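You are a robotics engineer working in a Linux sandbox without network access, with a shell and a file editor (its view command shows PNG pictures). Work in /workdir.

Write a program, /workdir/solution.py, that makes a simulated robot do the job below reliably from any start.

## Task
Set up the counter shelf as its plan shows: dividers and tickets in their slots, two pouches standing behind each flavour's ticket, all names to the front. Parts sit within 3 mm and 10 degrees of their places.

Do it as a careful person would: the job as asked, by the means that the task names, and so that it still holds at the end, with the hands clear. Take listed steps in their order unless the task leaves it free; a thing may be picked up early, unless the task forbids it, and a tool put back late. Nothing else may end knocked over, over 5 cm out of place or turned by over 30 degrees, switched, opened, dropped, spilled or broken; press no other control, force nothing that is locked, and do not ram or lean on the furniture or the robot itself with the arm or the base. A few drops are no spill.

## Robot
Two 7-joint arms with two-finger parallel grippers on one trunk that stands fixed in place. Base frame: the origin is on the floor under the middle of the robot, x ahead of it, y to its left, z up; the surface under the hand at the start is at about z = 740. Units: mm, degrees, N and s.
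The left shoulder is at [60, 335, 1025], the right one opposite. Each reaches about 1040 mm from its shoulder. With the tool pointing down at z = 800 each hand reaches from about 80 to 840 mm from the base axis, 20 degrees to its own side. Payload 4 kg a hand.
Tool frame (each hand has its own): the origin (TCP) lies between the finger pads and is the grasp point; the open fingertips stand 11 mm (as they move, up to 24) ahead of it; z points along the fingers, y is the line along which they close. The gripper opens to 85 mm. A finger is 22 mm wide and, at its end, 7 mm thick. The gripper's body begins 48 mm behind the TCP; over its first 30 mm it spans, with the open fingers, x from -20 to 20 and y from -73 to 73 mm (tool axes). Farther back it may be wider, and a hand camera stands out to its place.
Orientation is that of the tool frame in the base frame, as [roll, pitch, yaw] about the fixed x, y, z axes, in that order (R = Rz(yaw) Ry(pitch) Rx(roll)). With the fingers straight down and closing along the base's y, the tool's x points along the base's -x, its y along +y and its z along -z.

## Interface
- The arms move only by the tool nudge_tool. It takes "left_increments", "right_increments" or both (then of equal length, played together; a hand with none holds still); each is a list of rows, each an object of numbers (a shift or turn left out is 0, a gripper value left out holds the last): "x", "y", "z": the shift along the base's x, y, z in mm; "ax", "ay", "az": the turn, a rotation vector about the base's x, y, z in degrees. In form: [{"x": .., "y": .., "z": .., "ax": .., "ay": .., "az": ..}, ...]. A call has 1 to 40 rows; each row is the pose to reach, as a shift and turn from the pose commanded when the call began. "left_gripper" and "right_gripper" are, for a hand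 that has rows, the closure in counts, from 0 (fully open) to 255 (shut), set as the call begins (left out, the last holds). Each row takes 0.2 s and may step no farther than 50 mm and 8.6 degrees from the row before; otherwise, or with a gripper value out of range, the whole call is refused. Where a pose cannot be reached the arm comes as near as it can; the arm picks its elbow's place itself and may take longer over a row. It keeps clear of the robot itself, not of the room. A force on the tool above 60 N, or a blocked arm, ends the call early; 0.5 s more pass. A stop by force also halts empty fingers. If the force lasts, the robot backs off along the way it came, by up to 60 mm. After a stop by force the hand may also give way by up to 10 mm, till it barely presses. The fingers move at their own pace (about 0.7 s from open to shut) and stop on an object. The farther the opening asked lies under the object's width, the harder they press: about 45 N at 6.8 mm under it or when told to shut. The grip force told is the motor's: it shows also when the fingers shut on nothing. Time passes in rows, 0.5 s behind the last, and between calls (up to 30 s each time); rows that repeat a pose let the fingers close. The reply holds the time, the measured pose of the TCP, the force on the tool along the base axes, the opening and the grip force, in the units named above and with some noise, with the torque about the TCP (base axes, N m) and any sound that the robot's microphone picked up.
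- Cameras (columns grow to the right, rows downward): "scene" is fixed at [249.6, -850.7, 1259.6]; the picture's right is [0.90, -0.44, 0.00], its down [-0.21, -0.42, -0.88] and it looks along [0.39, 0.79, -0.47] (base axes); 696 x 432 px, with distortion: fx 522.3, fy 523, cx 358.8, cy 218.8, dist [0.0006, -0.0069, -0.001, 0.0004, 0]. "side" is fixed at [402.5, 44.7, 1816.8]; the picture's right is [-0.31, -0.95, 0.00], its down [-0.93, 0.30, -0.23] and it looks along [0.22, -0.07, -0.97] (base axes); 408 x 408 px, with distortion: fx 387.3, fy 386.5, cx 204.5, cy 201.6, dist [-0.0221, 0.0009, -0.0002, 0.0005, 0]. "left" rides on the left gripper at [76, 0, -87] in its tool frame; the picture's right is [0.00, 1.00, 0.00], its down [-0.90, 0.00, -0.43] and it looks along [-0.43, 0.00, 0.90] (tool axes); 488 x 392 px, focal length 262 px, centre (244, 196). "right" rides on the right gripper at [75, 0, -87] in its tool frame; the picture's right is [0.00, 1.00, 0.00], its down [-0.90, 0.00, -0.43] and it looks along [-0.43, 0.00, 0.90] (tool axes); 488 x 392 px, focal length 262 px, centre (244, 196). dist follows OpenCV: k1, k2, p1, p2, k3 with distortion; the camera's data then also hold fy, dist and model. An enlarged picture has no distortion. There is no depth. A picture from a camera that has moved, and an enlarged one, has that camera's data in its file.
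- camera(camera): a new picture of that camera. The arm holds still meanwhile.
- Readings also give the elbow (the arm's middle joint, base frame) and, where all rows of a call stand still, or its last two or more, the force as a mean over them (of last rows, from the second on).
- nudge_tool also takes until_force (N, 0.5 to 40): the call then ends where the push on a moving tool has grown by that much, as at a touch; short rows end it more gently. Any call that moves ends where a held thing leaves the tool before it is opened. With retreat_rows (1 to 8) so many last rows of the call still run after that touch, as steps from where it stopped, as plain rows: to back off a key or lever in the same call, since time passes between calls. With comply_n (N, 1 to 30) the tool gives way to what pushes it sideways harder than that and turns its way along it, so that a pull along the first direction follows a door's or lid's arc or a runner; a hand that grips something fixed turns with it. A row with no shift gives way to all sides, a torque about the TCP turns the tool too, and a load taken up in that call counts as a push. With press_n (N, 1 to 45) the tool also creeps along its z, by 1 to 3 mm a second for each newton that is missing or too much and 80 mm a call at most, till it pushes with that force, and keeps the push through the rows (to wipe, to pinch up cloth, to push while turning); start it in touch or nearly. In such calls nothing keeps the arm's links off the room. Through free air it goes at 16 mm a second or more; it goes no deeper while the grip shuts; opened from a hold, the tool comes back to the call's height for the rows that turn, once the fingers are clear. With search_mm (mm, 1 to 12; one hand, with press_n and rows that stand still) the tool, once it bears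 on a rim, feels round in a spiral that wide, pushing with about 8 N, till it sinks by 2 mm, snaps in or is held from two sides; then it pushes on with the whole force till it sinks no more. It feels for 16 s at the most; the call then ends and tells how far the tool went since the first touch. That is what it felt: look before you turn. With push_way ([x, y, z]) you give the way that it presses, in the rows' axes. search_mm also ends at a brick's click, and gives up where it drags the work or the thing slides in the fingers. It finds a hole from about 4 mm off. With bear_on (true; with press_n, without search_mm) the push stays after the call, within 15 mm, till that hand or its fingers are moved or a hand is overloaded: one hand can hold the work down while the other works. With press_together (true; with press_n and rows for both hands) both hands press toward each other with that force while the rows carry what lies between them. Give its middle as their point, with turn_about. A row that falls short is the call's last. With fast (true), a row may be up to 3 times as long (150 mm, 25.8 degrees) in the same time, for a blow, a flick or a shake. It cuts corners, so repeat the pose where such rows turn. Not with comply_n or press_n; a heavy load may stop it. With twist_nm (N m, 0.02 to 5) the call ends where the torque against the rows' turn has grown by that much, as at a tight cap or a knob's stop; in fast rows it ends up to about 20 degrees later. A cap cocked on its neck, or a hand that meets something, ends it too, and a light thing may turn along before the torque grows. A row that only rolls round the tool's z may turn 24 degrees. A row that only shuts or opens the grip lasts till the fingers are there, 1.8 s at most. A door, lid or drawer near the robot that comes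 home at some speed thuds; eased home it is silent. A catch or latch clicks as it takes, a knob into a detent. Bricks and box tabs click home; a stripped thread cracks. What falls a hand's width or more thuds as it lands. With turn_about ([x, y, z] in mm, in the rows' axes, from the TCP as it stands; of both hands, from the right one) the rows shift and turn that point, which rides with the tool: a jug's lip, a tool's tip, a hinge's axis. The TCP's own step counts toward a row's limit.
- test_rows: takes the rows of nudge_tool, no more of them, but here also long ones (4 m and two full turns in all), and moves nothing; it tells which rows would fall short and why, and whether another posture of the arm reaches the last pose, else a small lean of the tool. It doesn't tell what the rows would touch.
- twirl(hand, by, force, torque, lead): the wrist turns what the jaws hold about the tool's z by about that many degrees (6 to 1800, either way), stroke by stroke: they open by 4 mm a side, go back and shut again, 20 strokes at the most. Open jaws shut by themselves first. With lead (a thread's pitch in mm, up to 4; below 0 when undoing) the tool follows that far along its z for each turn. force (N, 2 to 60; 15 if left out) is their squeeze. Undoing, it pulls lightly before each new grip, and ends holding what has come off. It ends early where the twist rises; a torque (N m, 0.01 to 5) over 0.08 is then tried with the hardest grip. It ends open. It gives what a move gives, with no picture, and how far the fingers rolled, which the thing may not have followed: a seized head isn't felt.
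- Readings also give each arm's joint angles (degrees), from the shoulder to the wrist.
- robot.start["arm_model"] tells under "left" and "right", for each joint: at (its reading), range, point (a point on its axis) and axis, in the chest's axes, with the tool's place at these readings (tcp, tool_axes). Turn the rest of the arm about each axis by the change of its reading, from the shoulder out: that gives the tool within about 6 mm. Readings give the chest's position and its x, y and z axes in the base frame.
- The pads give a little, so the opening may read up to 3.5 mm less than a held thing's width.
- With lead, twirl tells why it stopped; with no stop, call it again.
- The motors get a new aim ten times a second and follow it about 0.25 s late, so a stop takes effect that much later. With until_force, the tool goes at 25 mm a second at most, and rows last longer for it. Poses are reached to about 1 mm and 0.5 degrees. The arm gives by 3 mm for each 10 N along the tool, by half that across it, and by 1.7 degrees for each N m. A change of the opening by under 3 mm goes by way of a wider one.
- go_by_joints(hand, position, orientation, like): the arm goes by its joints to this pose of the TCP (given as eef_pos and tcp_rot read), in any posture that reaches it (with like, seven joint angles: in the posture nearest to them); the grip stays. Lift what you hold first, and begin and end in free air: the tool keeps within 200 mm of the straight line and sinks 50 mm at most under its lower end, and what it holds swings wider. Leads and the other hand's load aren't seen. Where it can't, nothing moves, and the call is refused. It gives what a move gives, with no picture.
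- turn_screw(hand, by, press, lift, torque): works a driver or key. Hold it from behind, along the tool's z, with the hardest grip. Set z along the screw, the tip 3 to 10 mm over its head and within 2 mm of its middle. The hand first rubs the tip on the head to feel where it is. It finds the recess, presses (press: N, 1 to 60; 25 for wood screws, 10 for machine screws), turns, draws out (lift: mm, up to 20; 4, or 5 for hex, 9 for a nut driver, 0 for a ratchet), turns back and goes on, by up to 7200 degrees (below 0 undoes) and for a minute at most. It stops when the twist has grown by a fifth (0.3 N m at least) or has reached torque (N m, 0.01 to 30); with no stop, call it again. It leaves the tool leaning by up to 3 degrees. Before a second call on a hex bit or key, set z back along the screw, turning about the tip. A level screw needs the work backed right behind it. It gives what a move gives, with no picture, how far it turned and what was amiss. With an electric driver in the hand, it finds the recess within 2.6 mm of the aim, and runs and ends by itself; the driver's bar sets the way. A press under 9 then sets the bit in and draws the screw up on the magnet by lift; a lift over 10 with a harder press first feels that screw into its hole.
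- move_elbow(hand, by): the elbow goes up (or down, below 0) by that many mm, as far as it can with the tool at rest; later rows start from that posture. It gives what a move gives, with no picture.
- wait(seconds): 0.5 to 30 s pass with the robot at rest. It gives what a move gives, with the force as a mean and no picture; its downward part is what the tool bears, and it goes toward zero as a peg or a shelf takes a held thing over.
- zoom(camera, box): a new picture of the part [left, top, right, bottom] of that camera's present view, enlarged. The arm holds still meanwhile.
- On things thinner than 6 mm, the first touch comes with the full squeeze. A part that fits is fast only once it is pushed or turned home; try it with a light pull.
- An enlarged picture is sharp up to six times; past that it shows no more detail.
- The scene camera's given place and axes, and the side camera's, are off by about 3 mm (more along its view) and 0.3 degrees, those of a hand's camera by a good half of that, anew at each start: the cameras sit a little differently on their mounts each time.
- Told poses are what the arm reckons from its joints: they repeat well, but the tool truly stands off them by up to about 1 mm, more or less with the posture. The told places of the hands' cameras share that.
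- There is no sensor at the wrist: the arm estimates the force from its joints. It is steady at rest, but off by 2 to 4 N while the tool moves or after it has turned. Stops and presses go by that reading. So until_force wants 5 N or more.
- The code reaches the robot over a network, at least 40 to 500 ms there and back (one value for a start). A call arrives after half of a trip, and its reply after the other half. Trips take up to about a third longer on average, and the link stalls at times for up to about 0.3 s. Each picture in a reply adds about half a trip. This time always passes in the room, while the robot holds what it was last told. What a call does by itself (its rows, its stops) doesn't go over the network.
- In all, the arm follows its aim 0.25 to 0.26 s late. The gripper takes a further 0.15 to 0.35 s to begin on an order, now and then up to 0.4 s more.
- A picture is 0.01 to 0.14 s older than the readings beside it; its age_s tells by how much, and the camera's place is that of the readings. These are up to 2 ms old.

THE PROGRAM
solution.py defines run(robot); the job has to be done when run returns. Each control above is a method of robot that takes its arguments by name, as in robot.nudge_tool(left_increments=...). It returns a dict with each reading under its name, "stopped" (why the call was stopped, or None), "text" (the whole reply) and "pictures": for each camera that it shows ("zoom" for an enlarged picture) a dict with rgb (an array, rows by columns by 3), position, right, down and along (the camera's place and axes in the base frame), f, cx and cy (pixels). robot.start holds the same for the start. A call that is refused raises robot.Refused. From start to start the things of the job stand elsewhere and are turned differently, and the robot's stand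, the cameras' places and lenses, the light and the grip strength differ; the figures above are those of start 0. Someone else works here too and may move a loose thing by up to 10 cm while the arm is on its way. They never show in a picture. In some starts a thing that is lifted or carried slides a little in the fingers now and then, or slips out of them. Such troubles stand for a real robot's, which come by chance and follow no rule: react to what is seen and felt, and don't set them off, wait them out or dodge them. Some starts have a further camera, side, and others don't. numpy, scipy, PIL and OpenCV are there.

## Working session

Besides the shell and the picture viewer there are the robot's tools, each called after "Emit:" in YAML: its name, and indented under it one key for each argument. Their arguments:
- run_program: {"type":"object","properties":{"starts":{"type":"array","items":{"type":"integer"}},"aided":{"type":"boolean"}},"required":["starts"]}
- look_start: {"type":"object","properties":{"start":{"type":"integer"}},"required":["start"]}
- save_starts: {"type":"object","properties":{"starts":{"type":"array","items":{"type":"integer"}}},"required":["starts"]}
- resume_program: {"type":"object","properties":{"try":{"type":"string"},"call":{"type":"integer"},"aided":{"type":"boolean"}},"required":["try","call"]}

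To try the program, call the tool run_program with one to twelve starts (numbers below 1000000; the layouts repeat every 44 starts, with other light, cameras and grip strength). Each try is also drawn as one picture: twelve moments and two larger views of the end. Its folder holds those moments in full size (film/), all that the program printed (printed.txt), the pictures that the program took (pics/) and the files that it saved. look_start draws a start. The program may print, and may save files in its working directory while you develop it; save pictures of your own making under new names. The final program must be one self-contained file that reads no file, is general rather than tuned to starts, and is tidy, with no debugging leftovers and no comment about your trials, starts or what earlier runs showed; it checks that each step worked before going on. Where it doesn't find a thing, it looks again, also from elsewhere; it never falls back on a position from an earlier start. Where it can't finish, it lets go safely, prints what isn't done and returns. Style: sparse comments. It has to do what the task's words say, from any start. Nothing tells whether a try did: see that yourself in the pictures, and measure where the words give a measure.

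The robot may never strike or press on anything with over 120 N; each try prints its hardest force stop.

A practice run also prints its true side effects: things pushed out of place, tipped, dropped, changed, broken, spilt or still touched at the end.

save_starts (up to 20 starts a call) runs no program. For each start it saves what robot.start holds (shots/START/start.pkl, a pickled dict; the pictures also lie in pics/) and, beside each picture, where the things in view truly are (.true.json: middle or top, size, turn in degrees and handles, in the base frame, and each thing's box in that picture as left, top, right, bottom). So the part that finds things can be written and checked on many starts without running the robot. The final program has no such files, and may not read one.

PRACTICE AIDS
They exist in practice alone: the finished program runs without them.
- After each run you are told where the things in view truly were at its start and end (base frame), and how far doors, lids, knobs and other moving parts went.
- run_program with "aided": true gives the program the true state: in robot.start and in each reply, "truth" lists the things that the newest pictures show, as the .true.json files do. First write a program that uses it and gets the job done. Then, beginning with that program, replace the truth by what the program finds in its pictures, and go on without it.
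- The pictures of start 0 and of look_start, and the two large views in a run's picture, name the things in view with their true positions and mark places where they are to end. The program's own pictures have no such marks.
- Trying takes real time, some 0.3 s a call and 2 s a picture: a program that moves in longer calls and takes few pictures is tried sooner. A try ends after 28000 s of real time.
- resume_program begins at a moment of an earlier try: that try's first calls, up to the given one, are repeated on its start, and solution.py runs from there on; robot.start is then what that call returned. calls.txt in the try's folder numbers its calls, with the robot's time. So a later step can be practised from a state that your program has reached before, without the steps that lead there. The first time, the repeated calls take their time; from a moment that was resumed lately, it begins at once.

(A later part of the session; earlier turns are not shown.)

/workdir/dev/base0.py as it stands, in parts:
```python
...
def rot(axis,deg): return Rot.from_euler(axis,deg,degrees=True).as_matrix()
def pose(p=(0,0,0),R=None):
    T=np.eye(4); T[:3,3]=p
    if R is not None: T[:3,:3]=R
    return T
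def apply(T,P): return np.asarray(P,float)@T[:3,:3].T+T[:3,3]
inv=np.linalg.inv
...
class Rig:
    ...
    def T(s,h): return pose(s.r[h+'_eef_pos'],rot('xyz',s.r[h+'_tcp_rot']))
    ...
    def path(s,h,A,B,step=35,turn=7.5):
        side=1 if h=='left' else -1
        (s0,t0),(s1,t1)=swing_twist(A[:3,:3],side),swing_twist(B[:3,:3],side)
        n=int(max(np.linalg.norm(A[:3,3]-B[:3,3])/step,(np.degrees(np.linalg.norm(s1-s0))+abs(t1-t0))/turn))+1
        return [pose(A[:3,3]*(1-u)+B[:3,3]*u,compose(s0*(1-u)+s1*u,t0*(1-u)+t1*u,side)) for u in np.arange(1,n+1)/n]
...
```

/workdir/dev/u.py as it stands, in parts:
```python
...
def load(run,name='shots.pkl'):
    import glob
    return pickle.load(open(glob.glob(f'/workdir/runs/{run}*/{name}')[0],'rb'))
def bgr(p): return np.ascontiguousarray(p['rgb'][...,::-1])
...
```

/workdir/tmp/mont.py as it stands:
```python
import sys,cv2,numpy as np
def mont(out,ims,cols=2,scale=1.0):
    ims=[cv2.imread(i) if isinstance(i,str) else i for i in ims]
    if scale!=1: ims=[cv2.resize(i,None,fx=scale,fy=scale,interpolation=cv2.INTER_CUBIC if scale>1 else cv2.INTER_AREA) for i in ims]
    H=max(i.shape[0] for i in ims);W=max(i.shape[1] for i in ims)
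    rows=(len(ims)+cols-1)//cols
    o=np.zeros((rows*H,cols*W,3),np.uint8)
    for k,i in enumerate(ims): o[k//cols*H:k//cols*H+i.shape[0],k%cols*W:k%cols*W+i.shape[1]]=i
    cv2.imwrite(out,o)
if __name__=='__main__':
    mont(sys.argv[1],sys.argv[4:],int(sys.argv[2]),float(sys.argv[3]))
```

View /workdir/tmp/a.png

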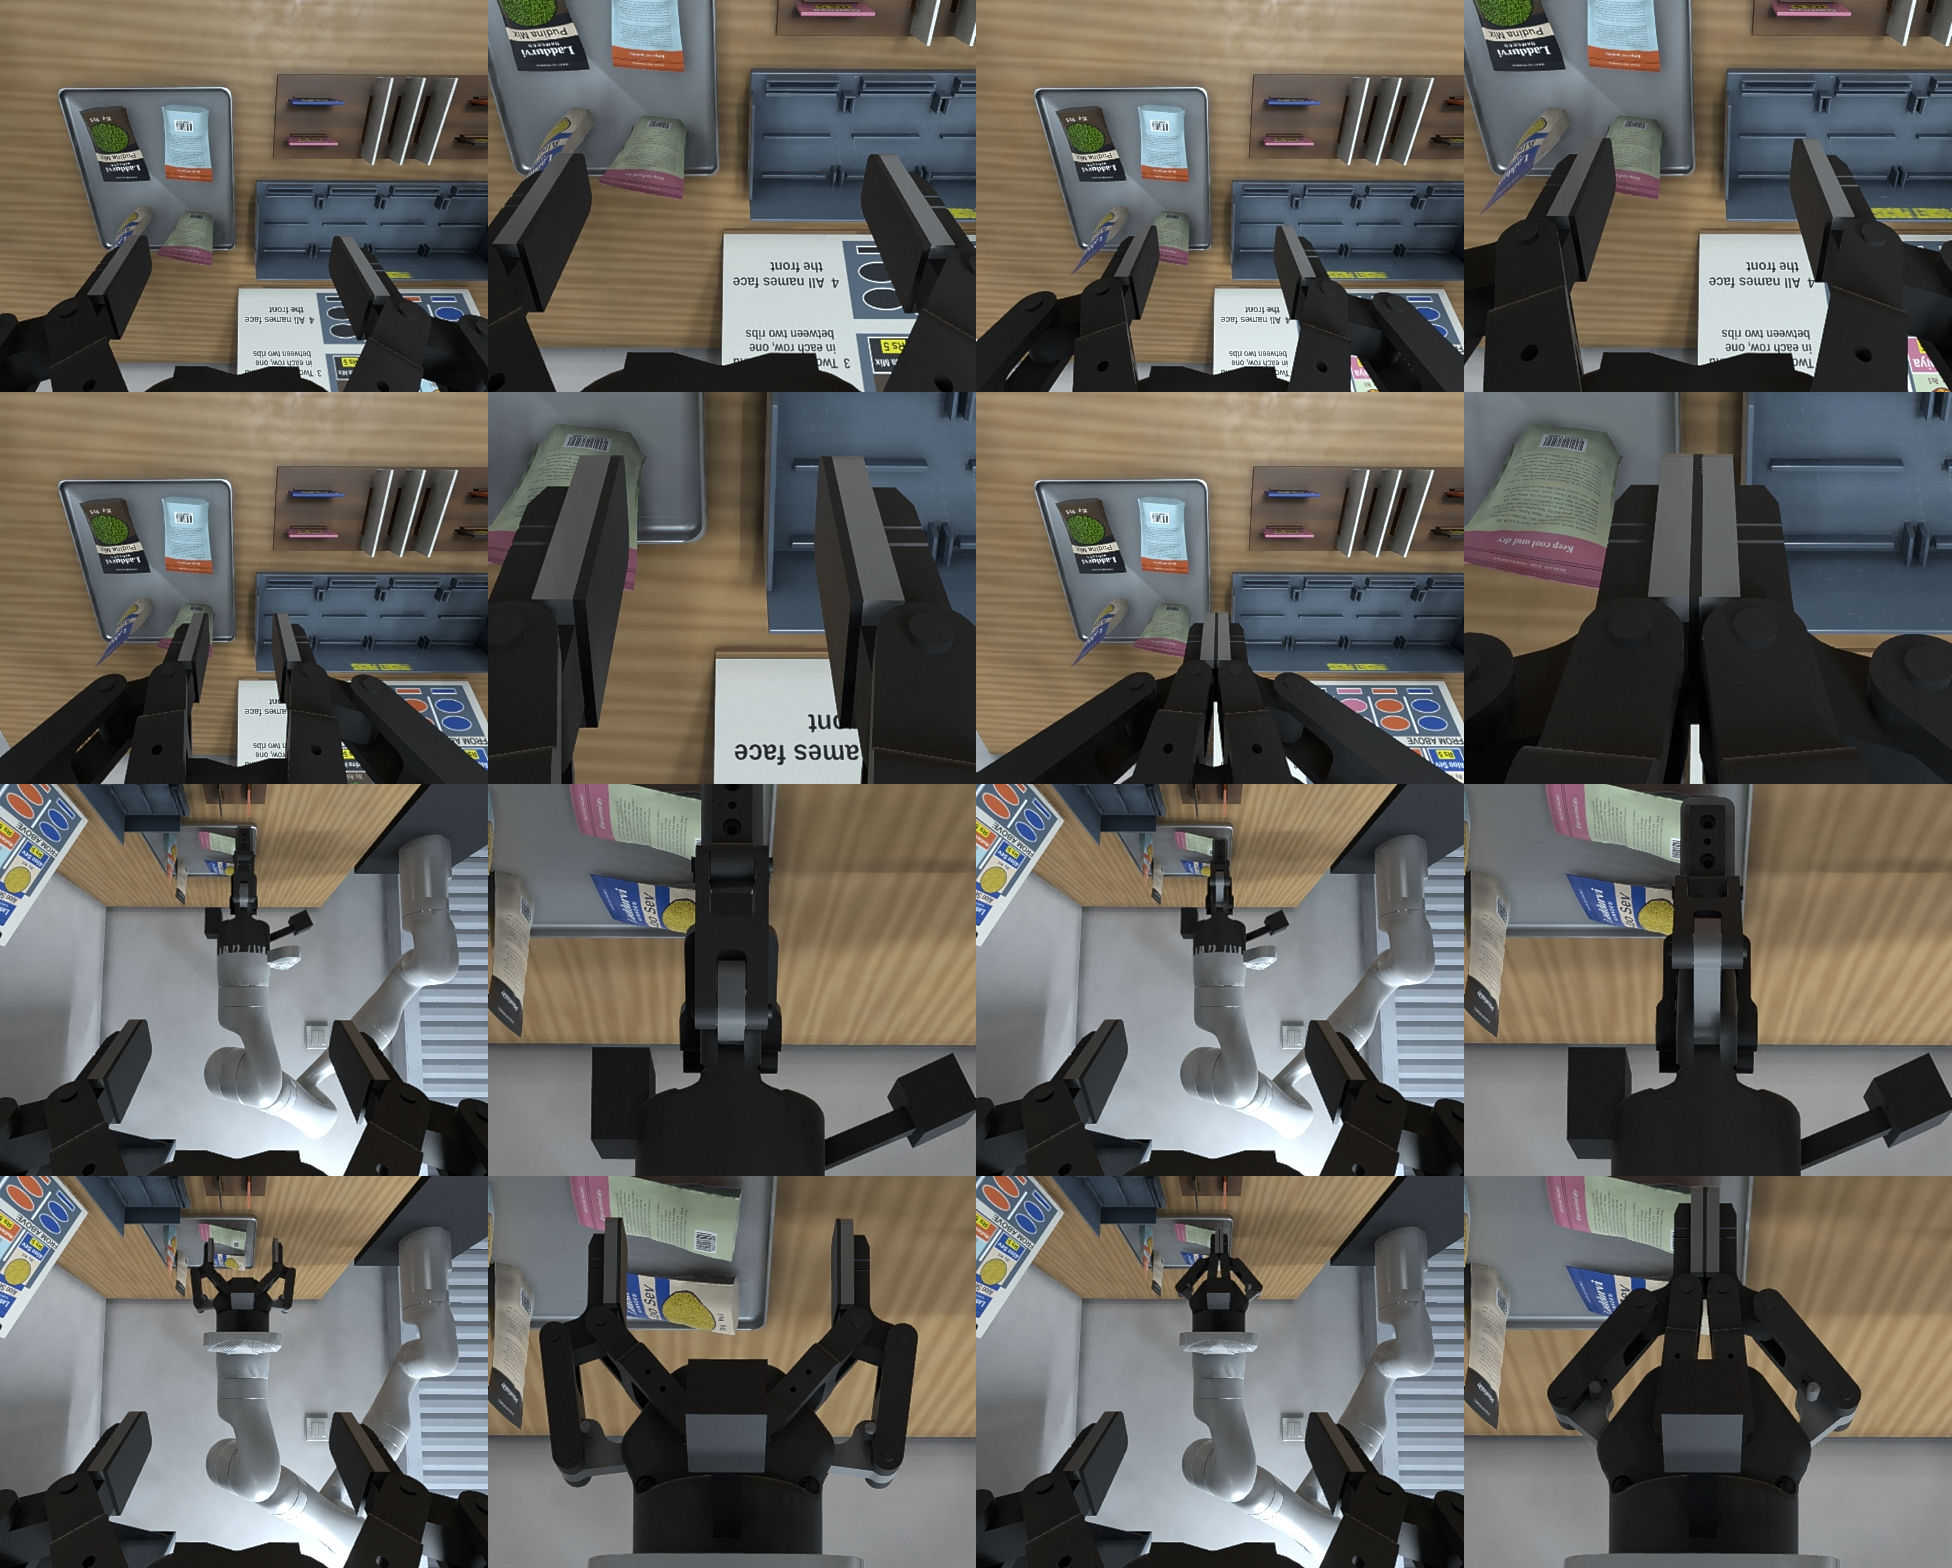

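View /workdir/tmp/b.png

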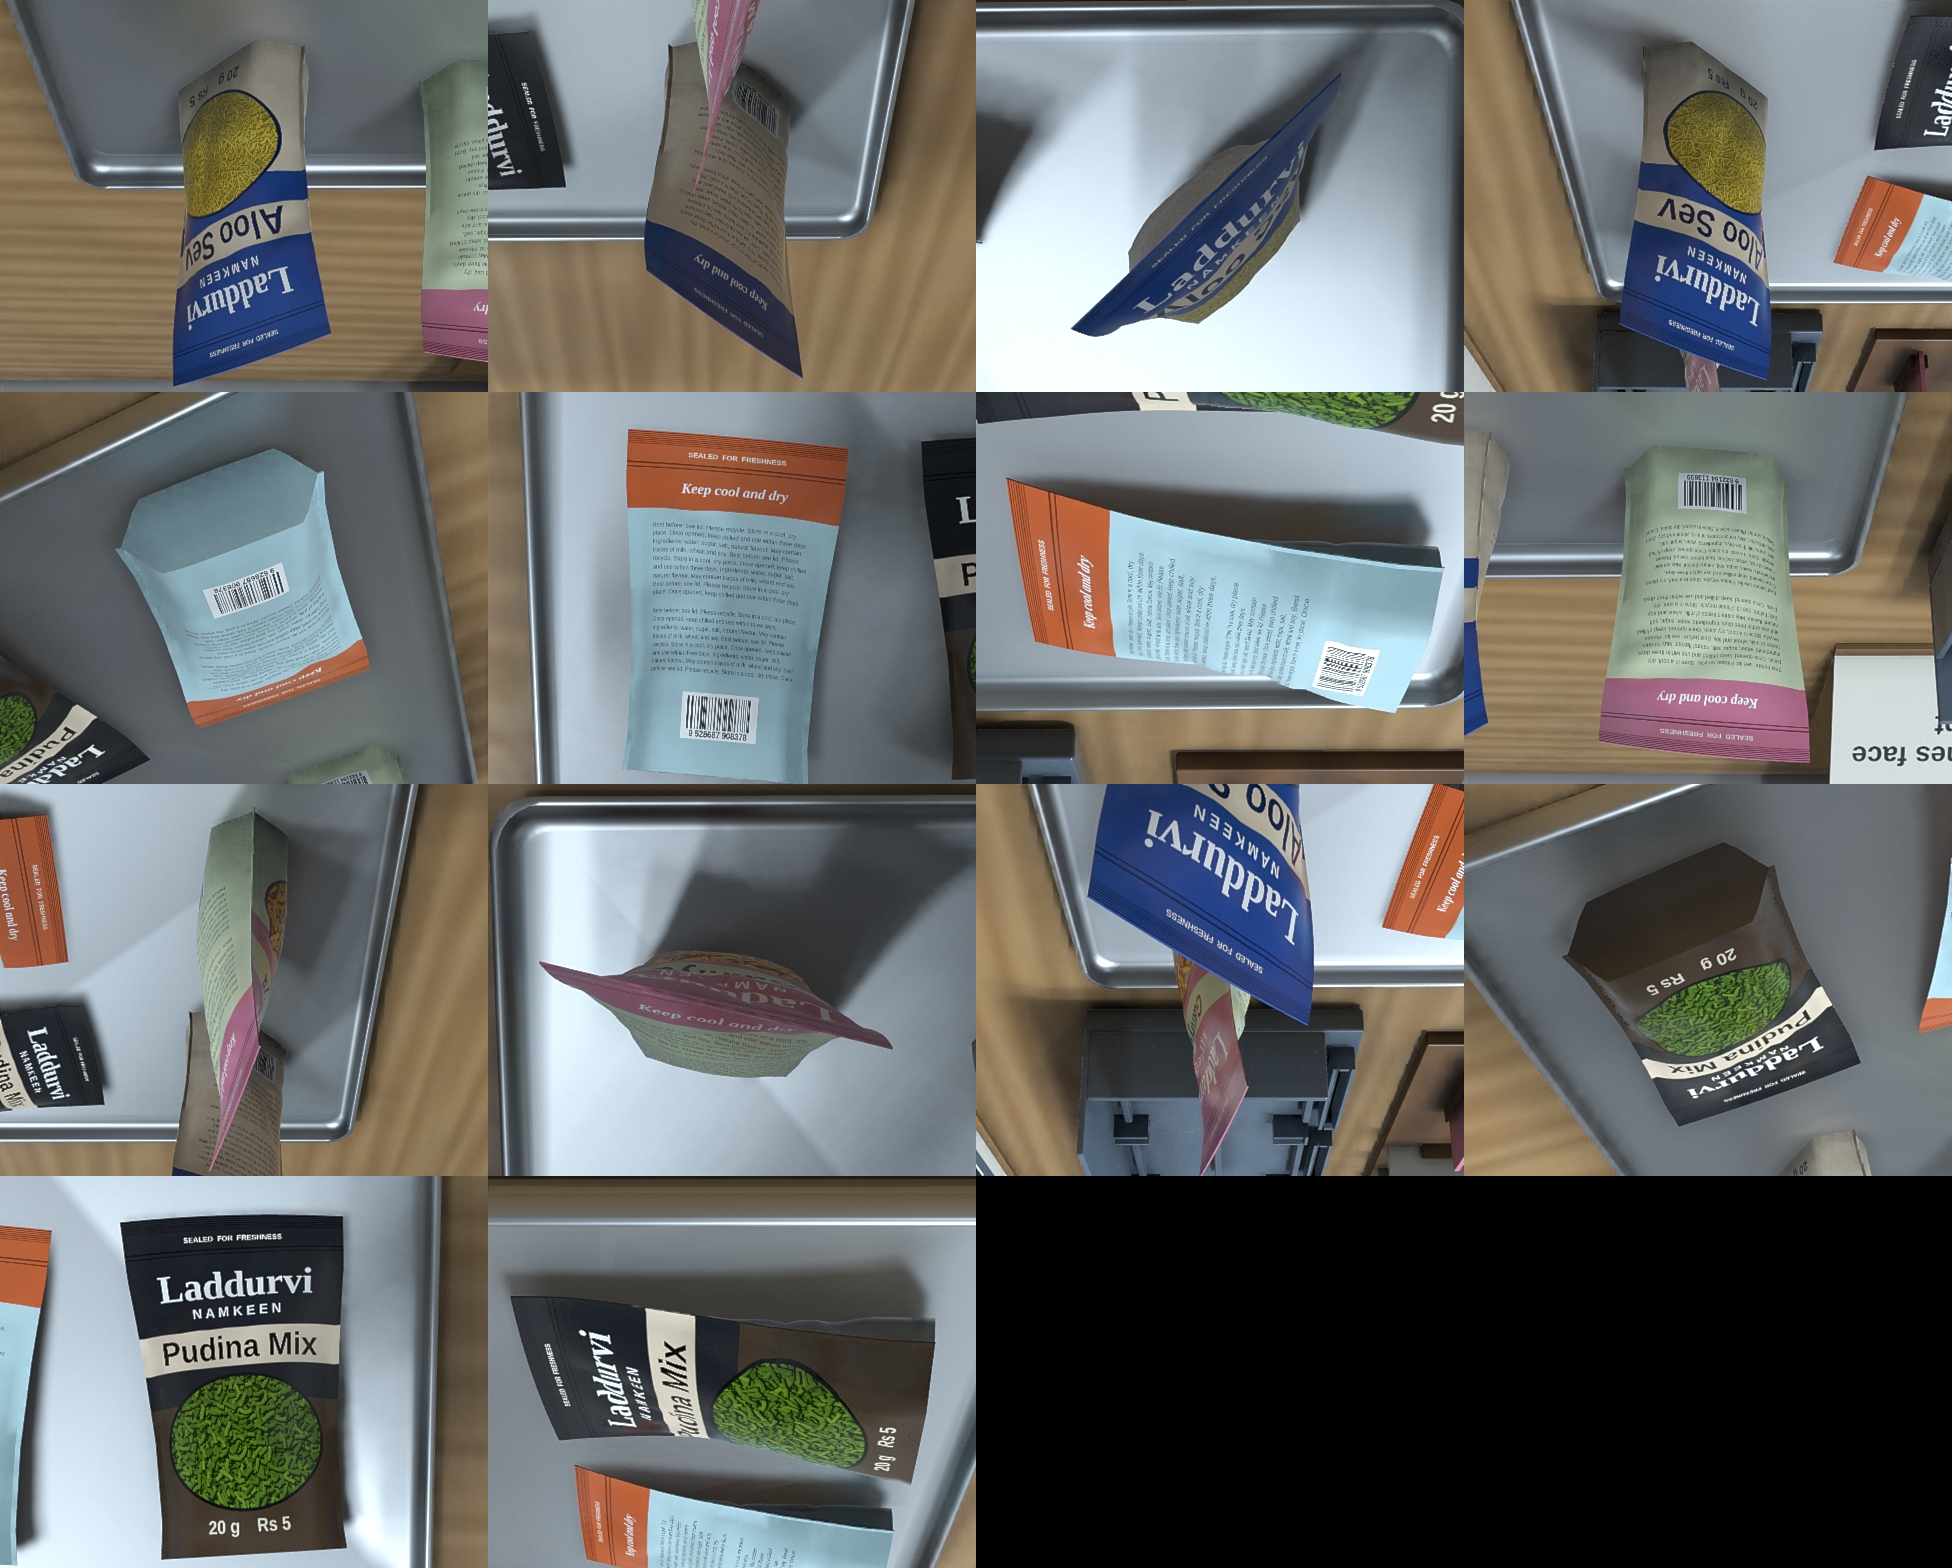

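```bash
cd /workdir; cat >> dev/u.py <<'E'
def proj(p,P):
    q=(np.asarray(P,float)-p['position'])@np.c_[p['right'],p['down'],p['along']]
    return q[...,:2]/q[...,2:]*p['f']+[p['cx'],p['cy']]
def ortho(p,o,a,b,ra,rb,s,grid=10,gain=1.0):
    A,B=np.meshgrid(np.arange(ra[0],ra[1],1/s),np.arange(rb[0],rb[1],1/s))
    uv=(proj(p,np.array(o)+A[...,None]*np.array(a)+B[...,None]*np.array(b))-.5).astype('f')
    im=cv2.remap(bgr(p),uv[...,0],uv[...,1],cv2.INTER_CUBIC); im=np.clip(im*gain,0,255).astype(np.uint8)
    if grid:
        for x in range(int(np.ceil(ra[0]/grid))*grid,int(ra[1]),grid):
            cv2.putText(im,str(x),(int((x-ra[0])*s)-8,12),0,.38,(0,255,255))
            for y in range(int(np.ceil(rb[0]/grid))*grid,int(rb[1]),grid):
                cv2.drawMarker(im,(int((x-ra[0])*s),int((y-rb[0])*s)),(0,0,255),0,5)
        for y in range(int(np.ceil(rb[0]/grid))*grid,int(rb[1]),grid): cv2.putText(im,str(y),(0,int((y-rb[0])*s)+4),0,.38,(0,255,255))
    return im
E
python3 -c "
import sys; sys.path.insert(0,'dev')
from u import *
st,S=load('004')
mont('tmp/a.png',[np.clip(bgr(S[i])*1.5,0,255).astype('u1') for i in (21,22,23,26,27,29,30,31,33,34,35,38)],4)
"
```

```text
(no output)
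```

View /workdir/tmp/a.png

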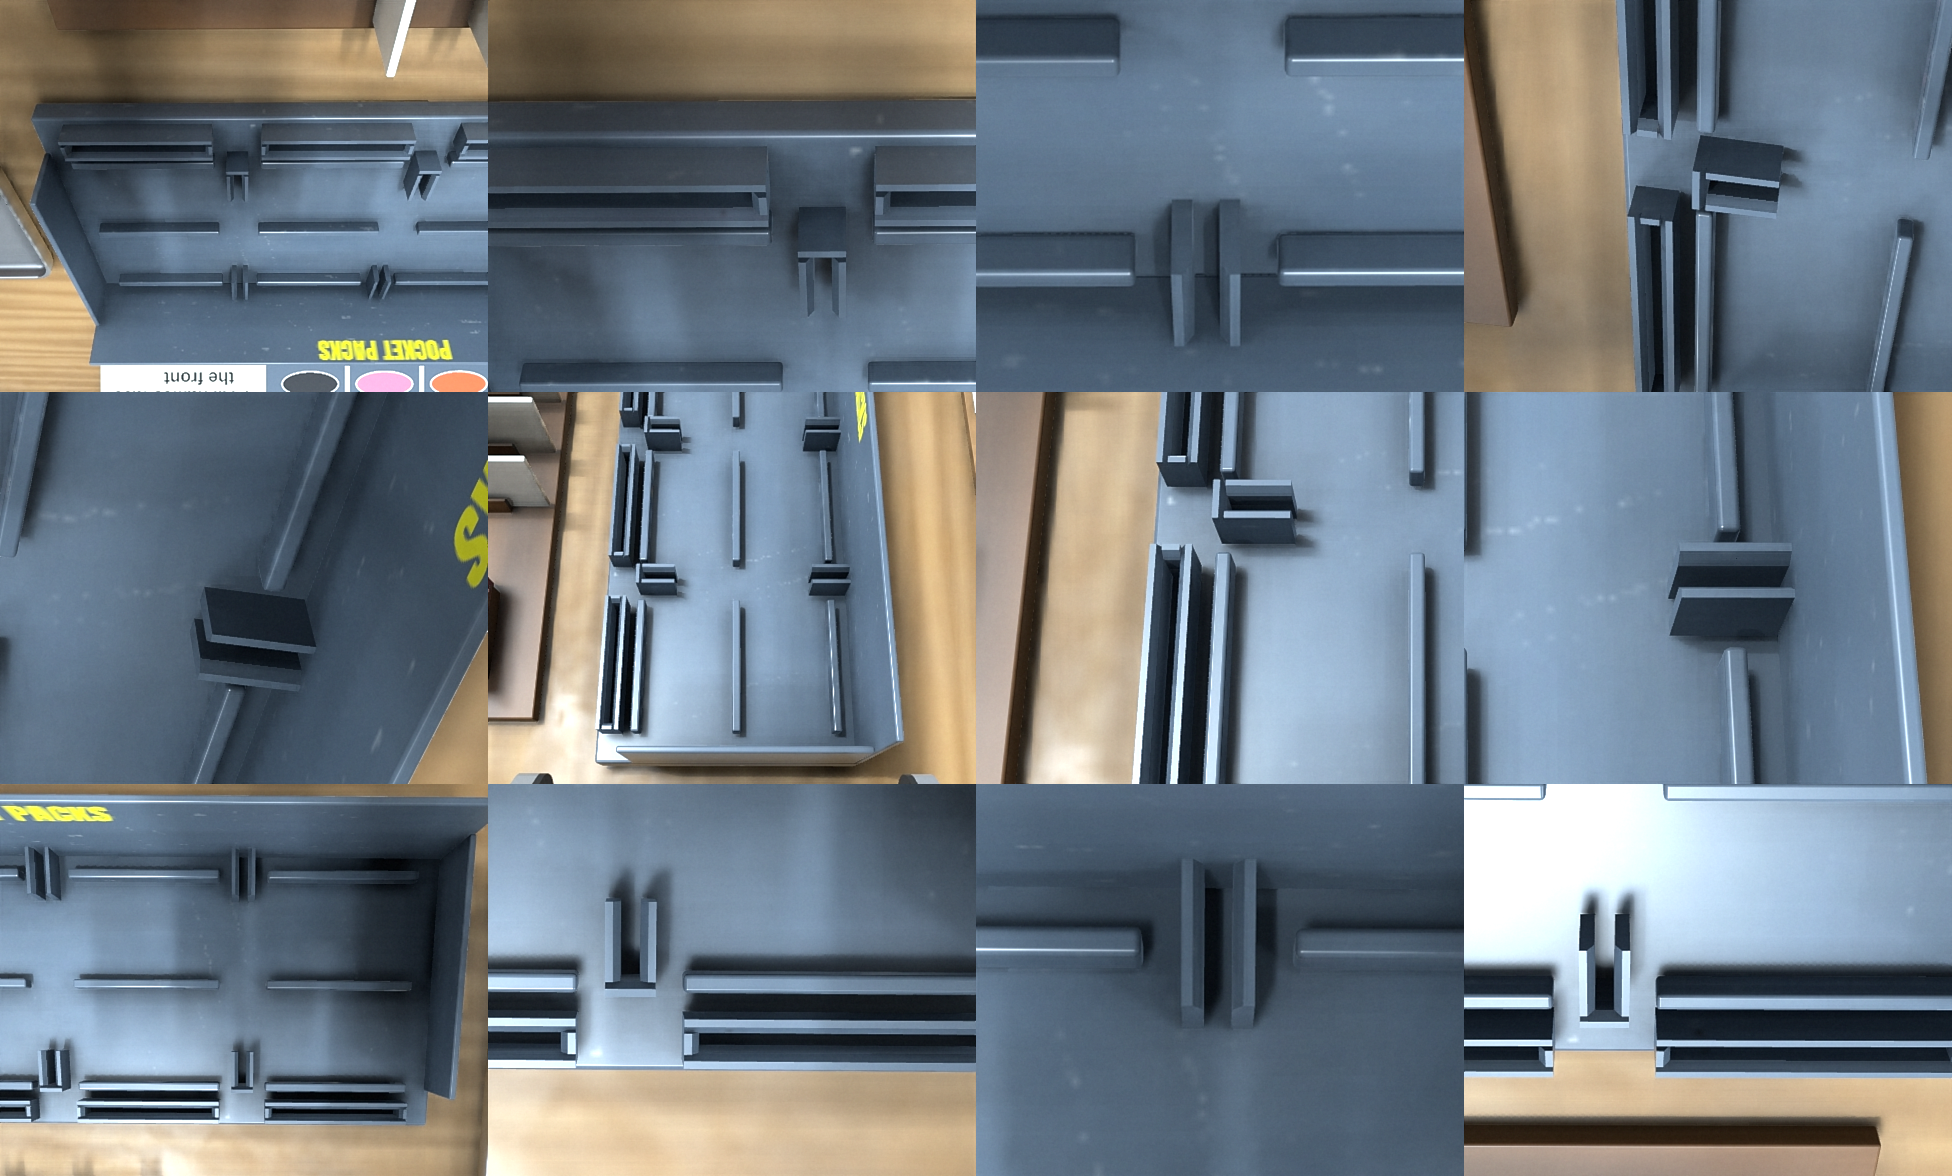

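```bash
cd /workdir; cat > dev/tri.py <<'E'
from u import *
from scipy.optimize import least_squares
from scipy.spatial.transform import Rotation as Rot
st,S=load('004')
tiles=(21,22,23,26,27,29,30,31,33,34,35,38)
pts={
'stop_front_top-y':[(798,252),(1212,517),(656,996),(1628,1027)],
'stop_front_top+y':[(846,252),(1214,480),(605,996),(1579,1027)],
'stop_foot-y':[(799,207),(1219,544)],
'fork_end_top+y':[(846,315),(1292,480),(606,901),(1580,924)],
'fork_end_top-y':[(805,315),(1291,518),(657,902),(1630,924)],
'rear_front_top+y':[(1240,274),(1678,543),(1181,1006)],
'rear_front_top-y':[(1170,273),(1677,596),(1255,1007)],
'rear_back_top+y':[(1240,346),(1790,544),(1182,860)],
'rear_back_top-y':[(1174,346),(1794,597),(1257,860)],
'rear_front_foot-y':[(1172,200),(1670,635),(1254,1028)],
'box_front_top(+y end)':[(768,185),(1153,545),(683,1064),(1656,1077)],
'box_back_top(+y end)':[(769,216),(1193,545),(684,1020),(1657,1040)],
'box2_front_top(-y end)':[(875,185),(1157,462),(576,1064),(1553,1076)],
'box2_front_foot(-y end)':[(875,147),(1165,486)],
'midrib_top+yend':[(1119,66),(1417,555),(267,985)],
'midrib2_top-yend':[(1286,68),(1416,473),(219,984)],
'backrib_top+yend':[(1134,277),(1736,649),(1297,938)],
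'backrib2_top-yend':[(1280,278),(1729,529),(1142,936)],
'frontrib_top+yend':[(770,238),(1223,554),(685,984),(1658,1002)],
'corner_front_top':[(33,120),(596,763),(426,1124)],
'side_front_top':[(32,204),(618,750),(452,1097)],
'back_top_corner':[(90,362),(899,741)],
}
names=list(pts)
def obs(u,v): return S[tiles[v//392*4+u//488]],(u%488+.5,v%392+.5)
def res(x):
    r=list(x[:3]/2)+list(np.degrees(x[3:6])/.2)
    for i,n in enumerate(names):
        for u,v in pts[n]:
            p,uv=obs(u,v); R=np.c_[p['right'],p['down'],p['along']]
            q=(x[6+3*i:9+3*i]-p['position']-R@x[:3])@R@Rot.from_rotvec(x[3:6]).as_matrix()
            r+=list((q[:2]/q[2]*p['f']+[p['cx'],p['cy']]-uv)/p['f']*q[2]/.3)
    return np.array(r)
o=least_squares(res,np.r_[np.zeros(6),np.tile([648,-58,750.],len(names))],loss='soft_l1')
print(o.x[:3],np.degrees(o.x[3:6]),np.abs(o.fun).mean()*.3)
for i,n in enumerate(names): print(n,(o.x[6+3*i:9+3*i]-[648,30,740]).round(1))
E
cd dev; python3 tri.py
```

```text
[ 1.12638985 -1.84169358  5.39510166] [0.0890357  0.05675051 0.18516538] 0.24532109836112717
stop_front_top-y [-44.1 -94.6  26.9]
stop_front_top+y [-44.1 -84.7  26.8]
stop_foot-y [-45.  -94.8  14.1]
fork_end_top+y [-25.6 -84.7  26.1]
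fork_end_top-y [-25.6 -94.5  25.9]
rear_front_top+y [ 41.  -84.9  26.7]
rear_front_top-y [ 40.5 -94.9  26.9]
rear_back_top+y [ 59.4 -85.   26.7]
rear_back_top-y [ 59.4 -94.9  26.8]
rear_front_foot-y [ 41.1 -94.9  13.3]
box_front_top(+y end) [ -58.5 -100.3   24.5]
box_back_top(+y end) [ -49.6 -100.3   23.3]
box2_front_top(-y end) [-58.5 -78.8  24.8]
box2_front_foot(-y end) [-59.4 -78.9  14.3]
midrib_top+yend [   4.1 -100.8   20.1]
midrib2_top-yend [  4.2 -79.1  20.6]
backrib_top+yend [  51.3 -100.7   19.8]
backrib2_top-yend [ 51.  -78.9  20.5]
frontrib_top+yend [ -42.4 -100.7   20.5]
corner_front_top [ -61.2 -179.7   12.7]
side_front_top [ -43.6 -178.8   45.1]
back_top_corner [  60.7 -179.9   70.1]
```

```bash
cd /workdir/dev; cat > fing.py <<'E'
from u import *
from base0 import *
acc=[];Ms=[]
for s in range(32):
    d=pickle.load(open(f'../shots/{s}/start.pkl','rb'))
    for h in('left','right'):
        p=d['pictures'][h]; T=pose(d[h+'_eef_pos'],rot('xyz',d[h+'_tcp_rot']))
        M=inv(T)@pose(p['position'],np.c_[p['right'],p['down'],p['along']]); Ms.append(np.r_[M[:3,3],M[:3,2],M[0,0],p['f'],d[h+'_gripper_width']])
        acc.append(ortho(p,apply(T,[11,0,0]),T[:3,1],-T[:3,2],(-60,60),(-20,40),8,0).astype('f'))
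Ms=np.array(Ms);print(Ms.mean(0).round(3),Ms.std(0).round(3))
st,S=load('004')
ims=[np.clip(np.mean(acc,0)*1.6,0,255).astype('u1')]
for i in (1,9,7,15):
    p=S[i];T=p['T'][p['cam']]
    ims.append(ortho(p,apply(T,[11,0,0]),T[:3,1],-T[:3,2],(-60,60) if i in(1,9) else (-30,30),(-20,40)if i in(1,9) else (-35,25),8,10,1.6))
ims=ims[:3]+[np.hstack(ims[3:])]
mont('../tmp/a.png',ims,2)
E
python3 fing.py
```

```text
[ 7.5090e+01 -1.9000e-02 -8.6935e+01 -4.3000e-01  0.0000e+00  9.0300e-01
  0.0000e+00  2.6180e+02  8.5188e+01] [0.456 0.42  0.397 0.001 0.001 0.    0.001 0.    0.086]
```

View /workdir/tmp/a.png

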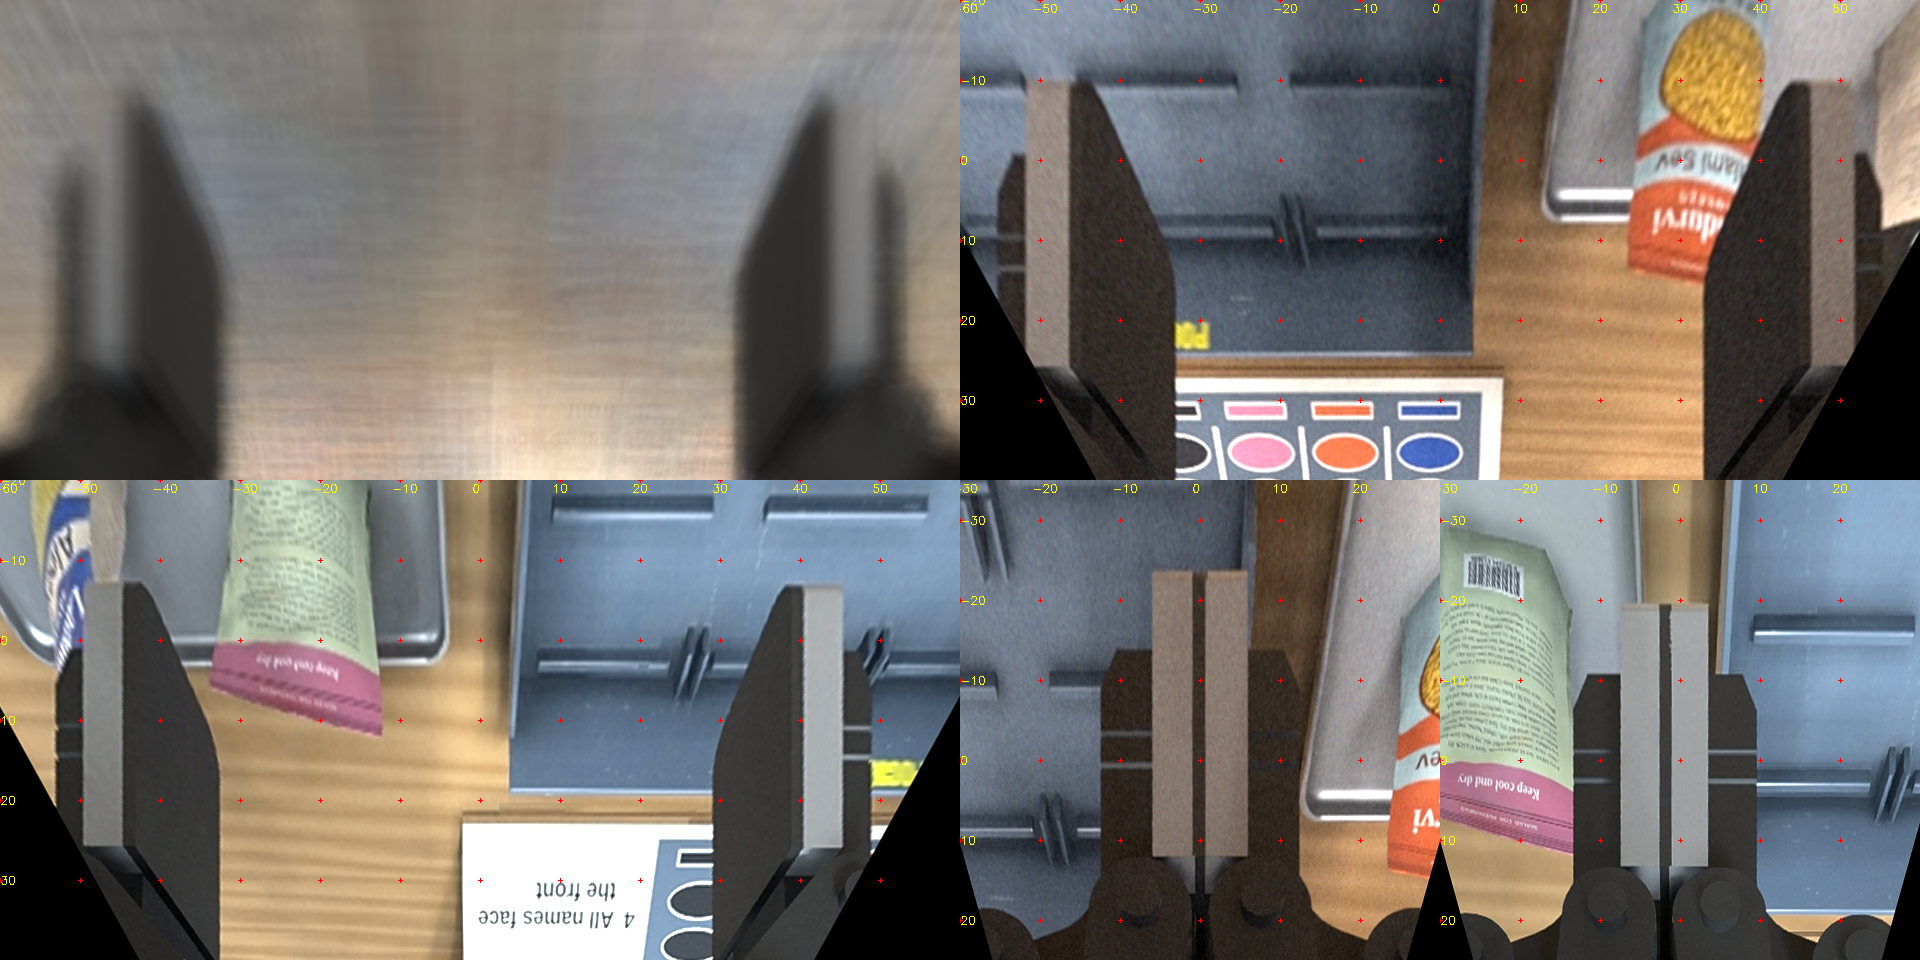

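```bash
cd /workdir/dev; cat > fing2.py <<'E'
from u import *
from base0 import *
from scipy.optimize import least_squares, minimize
from scipy.ndimage import map_coordinates
def camT(p): return pose(p['position'],Rot.from_matrix(np.c_[p['right'],p['down'],p['along']]).as_matrix())
def pr(p,M,P):
    q=apply(inv(M),P); return q[...,:2]/q[...,2:]*p['f']+[p['cx']-.5,p['cy']-.5]
def strip(g):
    yi,yo,z0,z1=g;P=[];N=[];K=[]
    for s in(-1,1):
        for z in np.linspace(z0+2,z1-3,12): P.append([11,s*yi,z]);N.append([0,-s,0]);K.append(0)
        for z in np.linspace(z0+2,z1-12,9): P.append([11,s*yo,z]);N.append([0,s,0]);K.append(1)
        for y in np.linspace(yi+1.2,yo-1.2,4): P.append([11,s*y,z0]);N.append([0,0,-1]);K.append(2)
        for y in np.linspace(yi+1.2,yo-1.2,4): P.append([11,s*y,z1]);N.append([0,0,1]);K.append(3)
    return np.array(P),np.array(N,float),np.array(K)
def samp(im,uv): return cv2.remap(im,uv[...,0].astype('f').reshape(len(uv),-1),uv[...,1].astype('f').reshape(len(uv),-1),cv2.INTER_LINEAR).reshape(uv.shape[:-1]+im.shape[2:])
def delta(x): return pose(x[:3],Rot.from_rotvec(x[3:6],degrees=True).as_matrix())
def measure(p,M0,g):
    P,N,K=strip(g); im=cv2.GaussianBlur(p['rgb'].astype('f'),(0,0),.7); L=np.log(im.mean(2)+10)
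    G=np.mgrid[-7:7.1:.6,-7:7.1:.6,-12:12.1:1.5].reshape(3,-1).T; D=G@M0[:3,:3].T
    k=K<3
    sc=np.clip(samp(L,pr(p,M0,(P-N*.8)[k][None]-D[:,None]))-samp(L,pr(p,M0,(P+N*.8)[k][None]-D[:,None])),-1,.8).sum(1)
    M=M0@pose(G[sc.argmax()])
    s=np.linspace(-1.6,1.6,65); prof=samp(im,pr(p,M,P[:,None]+s[None,:,None]*N[:,None]))
    gr=np.linalg.norm(prof[:,8:]-prof[:,:-8],axis=2)
    gr=np.where((K<3)[:,None],(prof[:,:-8]-prof[:,8:]).sum(2),gr)
    w=np.clip(gr-.6*gr.max(1,keepdims=True),0,None)+1e-9; off=(w*s[4:-4]).sum(1)/w.sum(1)
    return pr(p,M,P+off[:,None]*N)
def resid(p,M,g,uv):
    P,N,K=strip(g); d=np.c_[(uv-[p['cx']-.5,p['cy']-.5])/p['f'],np.ones(len(uv))]@M[:3,:3].T
    X=M[:3,3]+d*((11-M[0,3])/d[:,:1]); return ((X-P)*N).sum(1)
def calib(ps,gs,M0):
    uvs=[measure(p,M0,g) for p,g in zip(ps,gs)]
    o=least_squares(lambda x:np.r_[np.concatenate([resid(p,M0@delta(x),g,uv) for p,g,uv in zip(ps,gs,uvs)])/.15,x/[2,2,4,.2,.2,.2]],np.zeros(6),loss='soft_l1')
    K=strip(gs[0])[2]
    return o.x,[[np.median(resid(p,M0@delta(o.x),g,uv)[K==k]) for k in range(4)] for p,g,uv in zip(ps,gs,uvs)]
GO=[44.2,49.4,-26.3,8.7];GC=[.8,6,-12.8,22.2]
if __name__=='__main__':
    X=[];R=[];A=[]
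    for s in range(32):
        d=pickle.load(open(f'../shots/{s}/start.pkl','rb'))
        for h in('left','right'):
            p=d['pictures'][h]; M0=inv(pose(d[h+'_eef_pos'],rot('xyz',d[h+'_tcp_rot'])))@camT(p)
            x,r=calib([p],[GO],M0);X.append(x);R.append(r[0]);A.append(np.r_[(M0@delta(x))[:3,3],M0[:3,3]])
    print('x',np.mean(X,0).round(2),np.std(X,0).round(2),'res',np.median(R,0).round(2),np.std(R,0).round(2),np.mean(A,0).round(2),np.corrcoef(np.array(A).T)[[0,1,2],[3,4,5]])
    st,S=load('004')
    for a,b in((1,7),(9,15)):
        p=S[a];M0=inv(p['T'][p['cam']])@camT(p)
        for ps,gs in(([S[a-1]],[GO]),([p],[GO]),([p,S[b]],[GO,GC])):
            x,r=calib(ps,gs,M0);print(x.round(2),np.round(r,2))
E
python3 fing2.py
```

```text
x [-0.03  0.83 -0.34  0.43 -0.04  0.03] [1.13 1.19 2.27 0.35 0.23 0.25] res [-0.02 -0.   -0.07 -0.1 ] [0.05 0.05 0.07 0.1 ] [ 7.449e+01 -5.000e-02 -8.760e+01  7.509e+01 -2.000e-02 -8.694e+01] [-0.10097024 -0.04845792 -0.0727751 ]
[-0.11  2.89  3.31  0.83  0.09  0.02] [[ 0.    0.02 -0.1  -0.09]]
[ 0.08  1.09  4.34 -0.1  -0.02 -0.01] [[-0.02 -0.02  0.02  0.  ]]
[ 0.48  2.09  3.86  0.46 -0.18  0.05] [[-0.05 -0.    0.41  0.06]
 [ 0.04 -0.28 -0.38 -0.1 ]]
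[ 1.78 -0.06 -3.7   0.65  0.13 -0.23] [[-0.04 -0.02 -0.08 -0.17]]
[ 1.97  0.03 -3.75  0.68  0.07 -0.16] [[-0.06 -0.05 -0.08 -0.13]]
[ 1.65 -1.86 -3.25 -0.42  0.14 -0.34] [[-0.03 -0.03 -0.35 -0.47]
 [ 0.04 -0.31  0.16  0.72]]
```

```bash
cd /workdir/dev; sed -i 's|x/\[2,2,4,.2,.2,.2\]|x/[20,20,40,.02,.02,.5]|' fing2.py; cat > fing3.py <<'E'
from fing2 import *
g=np.array(GO)
data=[]
for s in range(32):
    d=pickle.load(open(f'../shots/{s}/start.pkl','rb'))
    for h in('left','right'):
        p=d['pictures'][h]; data.append((p,inv(pose(d[h+'_eef_pos'],rot('xyz',d[h+'_tcp_rot'])))@camT(p)))
K=strip(g)[2]
for it in range(2):
    r=np.array([[np.median(e[(K==k)&(np.arange(len(K))<29)])/2+np.median(e[(K==k)&(np.arange(len(K))>=29)])/2 for k in range(4)] for p,M0 in data for e in [resid(p,M0,g,measure(p,M0,g))]])
    g=g+r.mean(0); print(g.round(2),r.std(0).round(2))
o=[calib([p],[g],M0) for p,M0 in data]
print(np.mean([a for a,b in o],0).round(2),np.std([a for a,b in o],0).round(2),np.median([b[0] for a,b in o],0).round(2))
st,S=load('004'); X={}
for a,b in((1,7),(9,15)):
    p=S[a];M0=inv(p['T'][p['cam']])@camT(p)
    for q in (S[a-1],p):
        x,r=calib([q],[g],M0);print(x.round(2),np.round(r,2))
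    X[p['cam']]=x
    e=resid(S[b],M0@delta(x),GC,measure(S[b],M0,GC)); print('closed',np.round([GC[k]+np.mean(e[K==k]) for k in range(4)],2), (e[K==0][:12].mean()-e[K==0][12:].mean())/2)
for p in S:
    C=camT(p)@delta(X[p['cam']]); p.update(position=C[:3,3],right=C[:3,0],down=C[:3,1],along=C[:3,2])
pickle.dump((st,S),open('../tmp/cal004.pkl','wb'))
ims=[]
for i,ax in((54,0),(58,1)):
    T=S[i]['T']['left']; ims.append(ortho(S[i],T[:3,3],T[:3,ax],T[:3,2],(-110,110),(-350,30),2,20,2))
for i,ax in((57,0),(59,1),(61,1)):
    T=S[i]['T']['left']; ims.append(ortho(S[i],T[:3,3],T[:3,ax],T[:3,2],(-70,100) if ax==0 else (-10,90),(-160,30),4,10,2.5))
cv2.imwrite('../tmp/a.png',np.hstack([ims[0]]+ims[2:]))
E
python3 fing3.py; sed -i "s|st,S=load('004')|st,S=pickle.load(open('../tmp/cal004.pkl','rb'))|; s|x\[:3\]/2)|x[:3]/.3)|" tri.py; python3 tri.py
```

```text
[ 44.16  49.46 -26.69   8.65] [1.03 1.15 1.73 2.11]
[ 44.08  49.46 -27.46   8.81] [1.03 1.15 1.73 2.18]
[-0.11  0.57 -1.02  0.01 -0.    0.03] [1.08 1.13 2.27 0.01 0.   0.27] [-0.09 -0.08 -0.28 -0.5 ]
[-0.    2.02  2.78  0.02  0.   -0.06] [[-0.08 -0.04 -0.46 -1.23]]
[ 0.05  1.75  3.37  0.02  0.   -0.  ] [[-0.12 -0.09 -1.07 -0.65]]
closed [  0.84   5.69 -12.24  20.85] -0.15738403832309217
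[ 2.13 -0.65 -4.36  0.02  0.   -0.13] [[-0.12 -0.08 -0.3  -0.57]]
[ 1.85 -0.63 -4.41  0.    0.   -0.42] [[-0.12 -0.12 -0.27 -0.21]]
closed [  0.83   5.69 -11.02  22.28] -0.028174432709755358
[-0.16611356  0.15717874  0.11041713] [-0.12329217 -0.0418892   0.49182438] 0.26167017874822757
stop_front_top-y [-45.9 -94.9  27.4]
stop_front_top+y [-45.9 -84.6  27.4]
stop_foot-y [-46.8 -95.   14.1]
fork_end_top+y [-26.5 -84.6  26.4]
fork_end_top-y [-26.6 -94.8  26.3]
rear_front_top+y [ 42.5 -84.8  27.3]
rear_front_top-y [ 42.  -95.1  27.5]
rear_back_top+y [ 61.6 -84.8  27.4]
rear_back_top-y [ 61.5 -95.2  27.5]
rear_front_foot-y [ 42.6 -95.1  13.4]
box_front_top(+y end) [ -60.8 -100.9   24.9]
box_back_top(+y end) [ -51.5 -100.8   23.7]
box2_front_top(-y end) [-60.9 -78.5  25.3]
box2_front_foot(-y end) [-61.7 -78.6  14.3]
midrib_top+yend [   4.3 -101.3   20.4]
midrib2_top-yend [  4.4 -78.8  20.9]
backrib_top+yend [  53.2 -101.2   20.2]
backrib2_top-yend [ 52.8 -78.6  20.9]
frontrib_top+yend [ -44.1 -101.3   20.8]
corner_front_top [ -63.4 -183.3   12.6]
side_front_top [ -45.1 -182.3   46.1]
back_top_corner [  63.2 -183.2   72.5]
```

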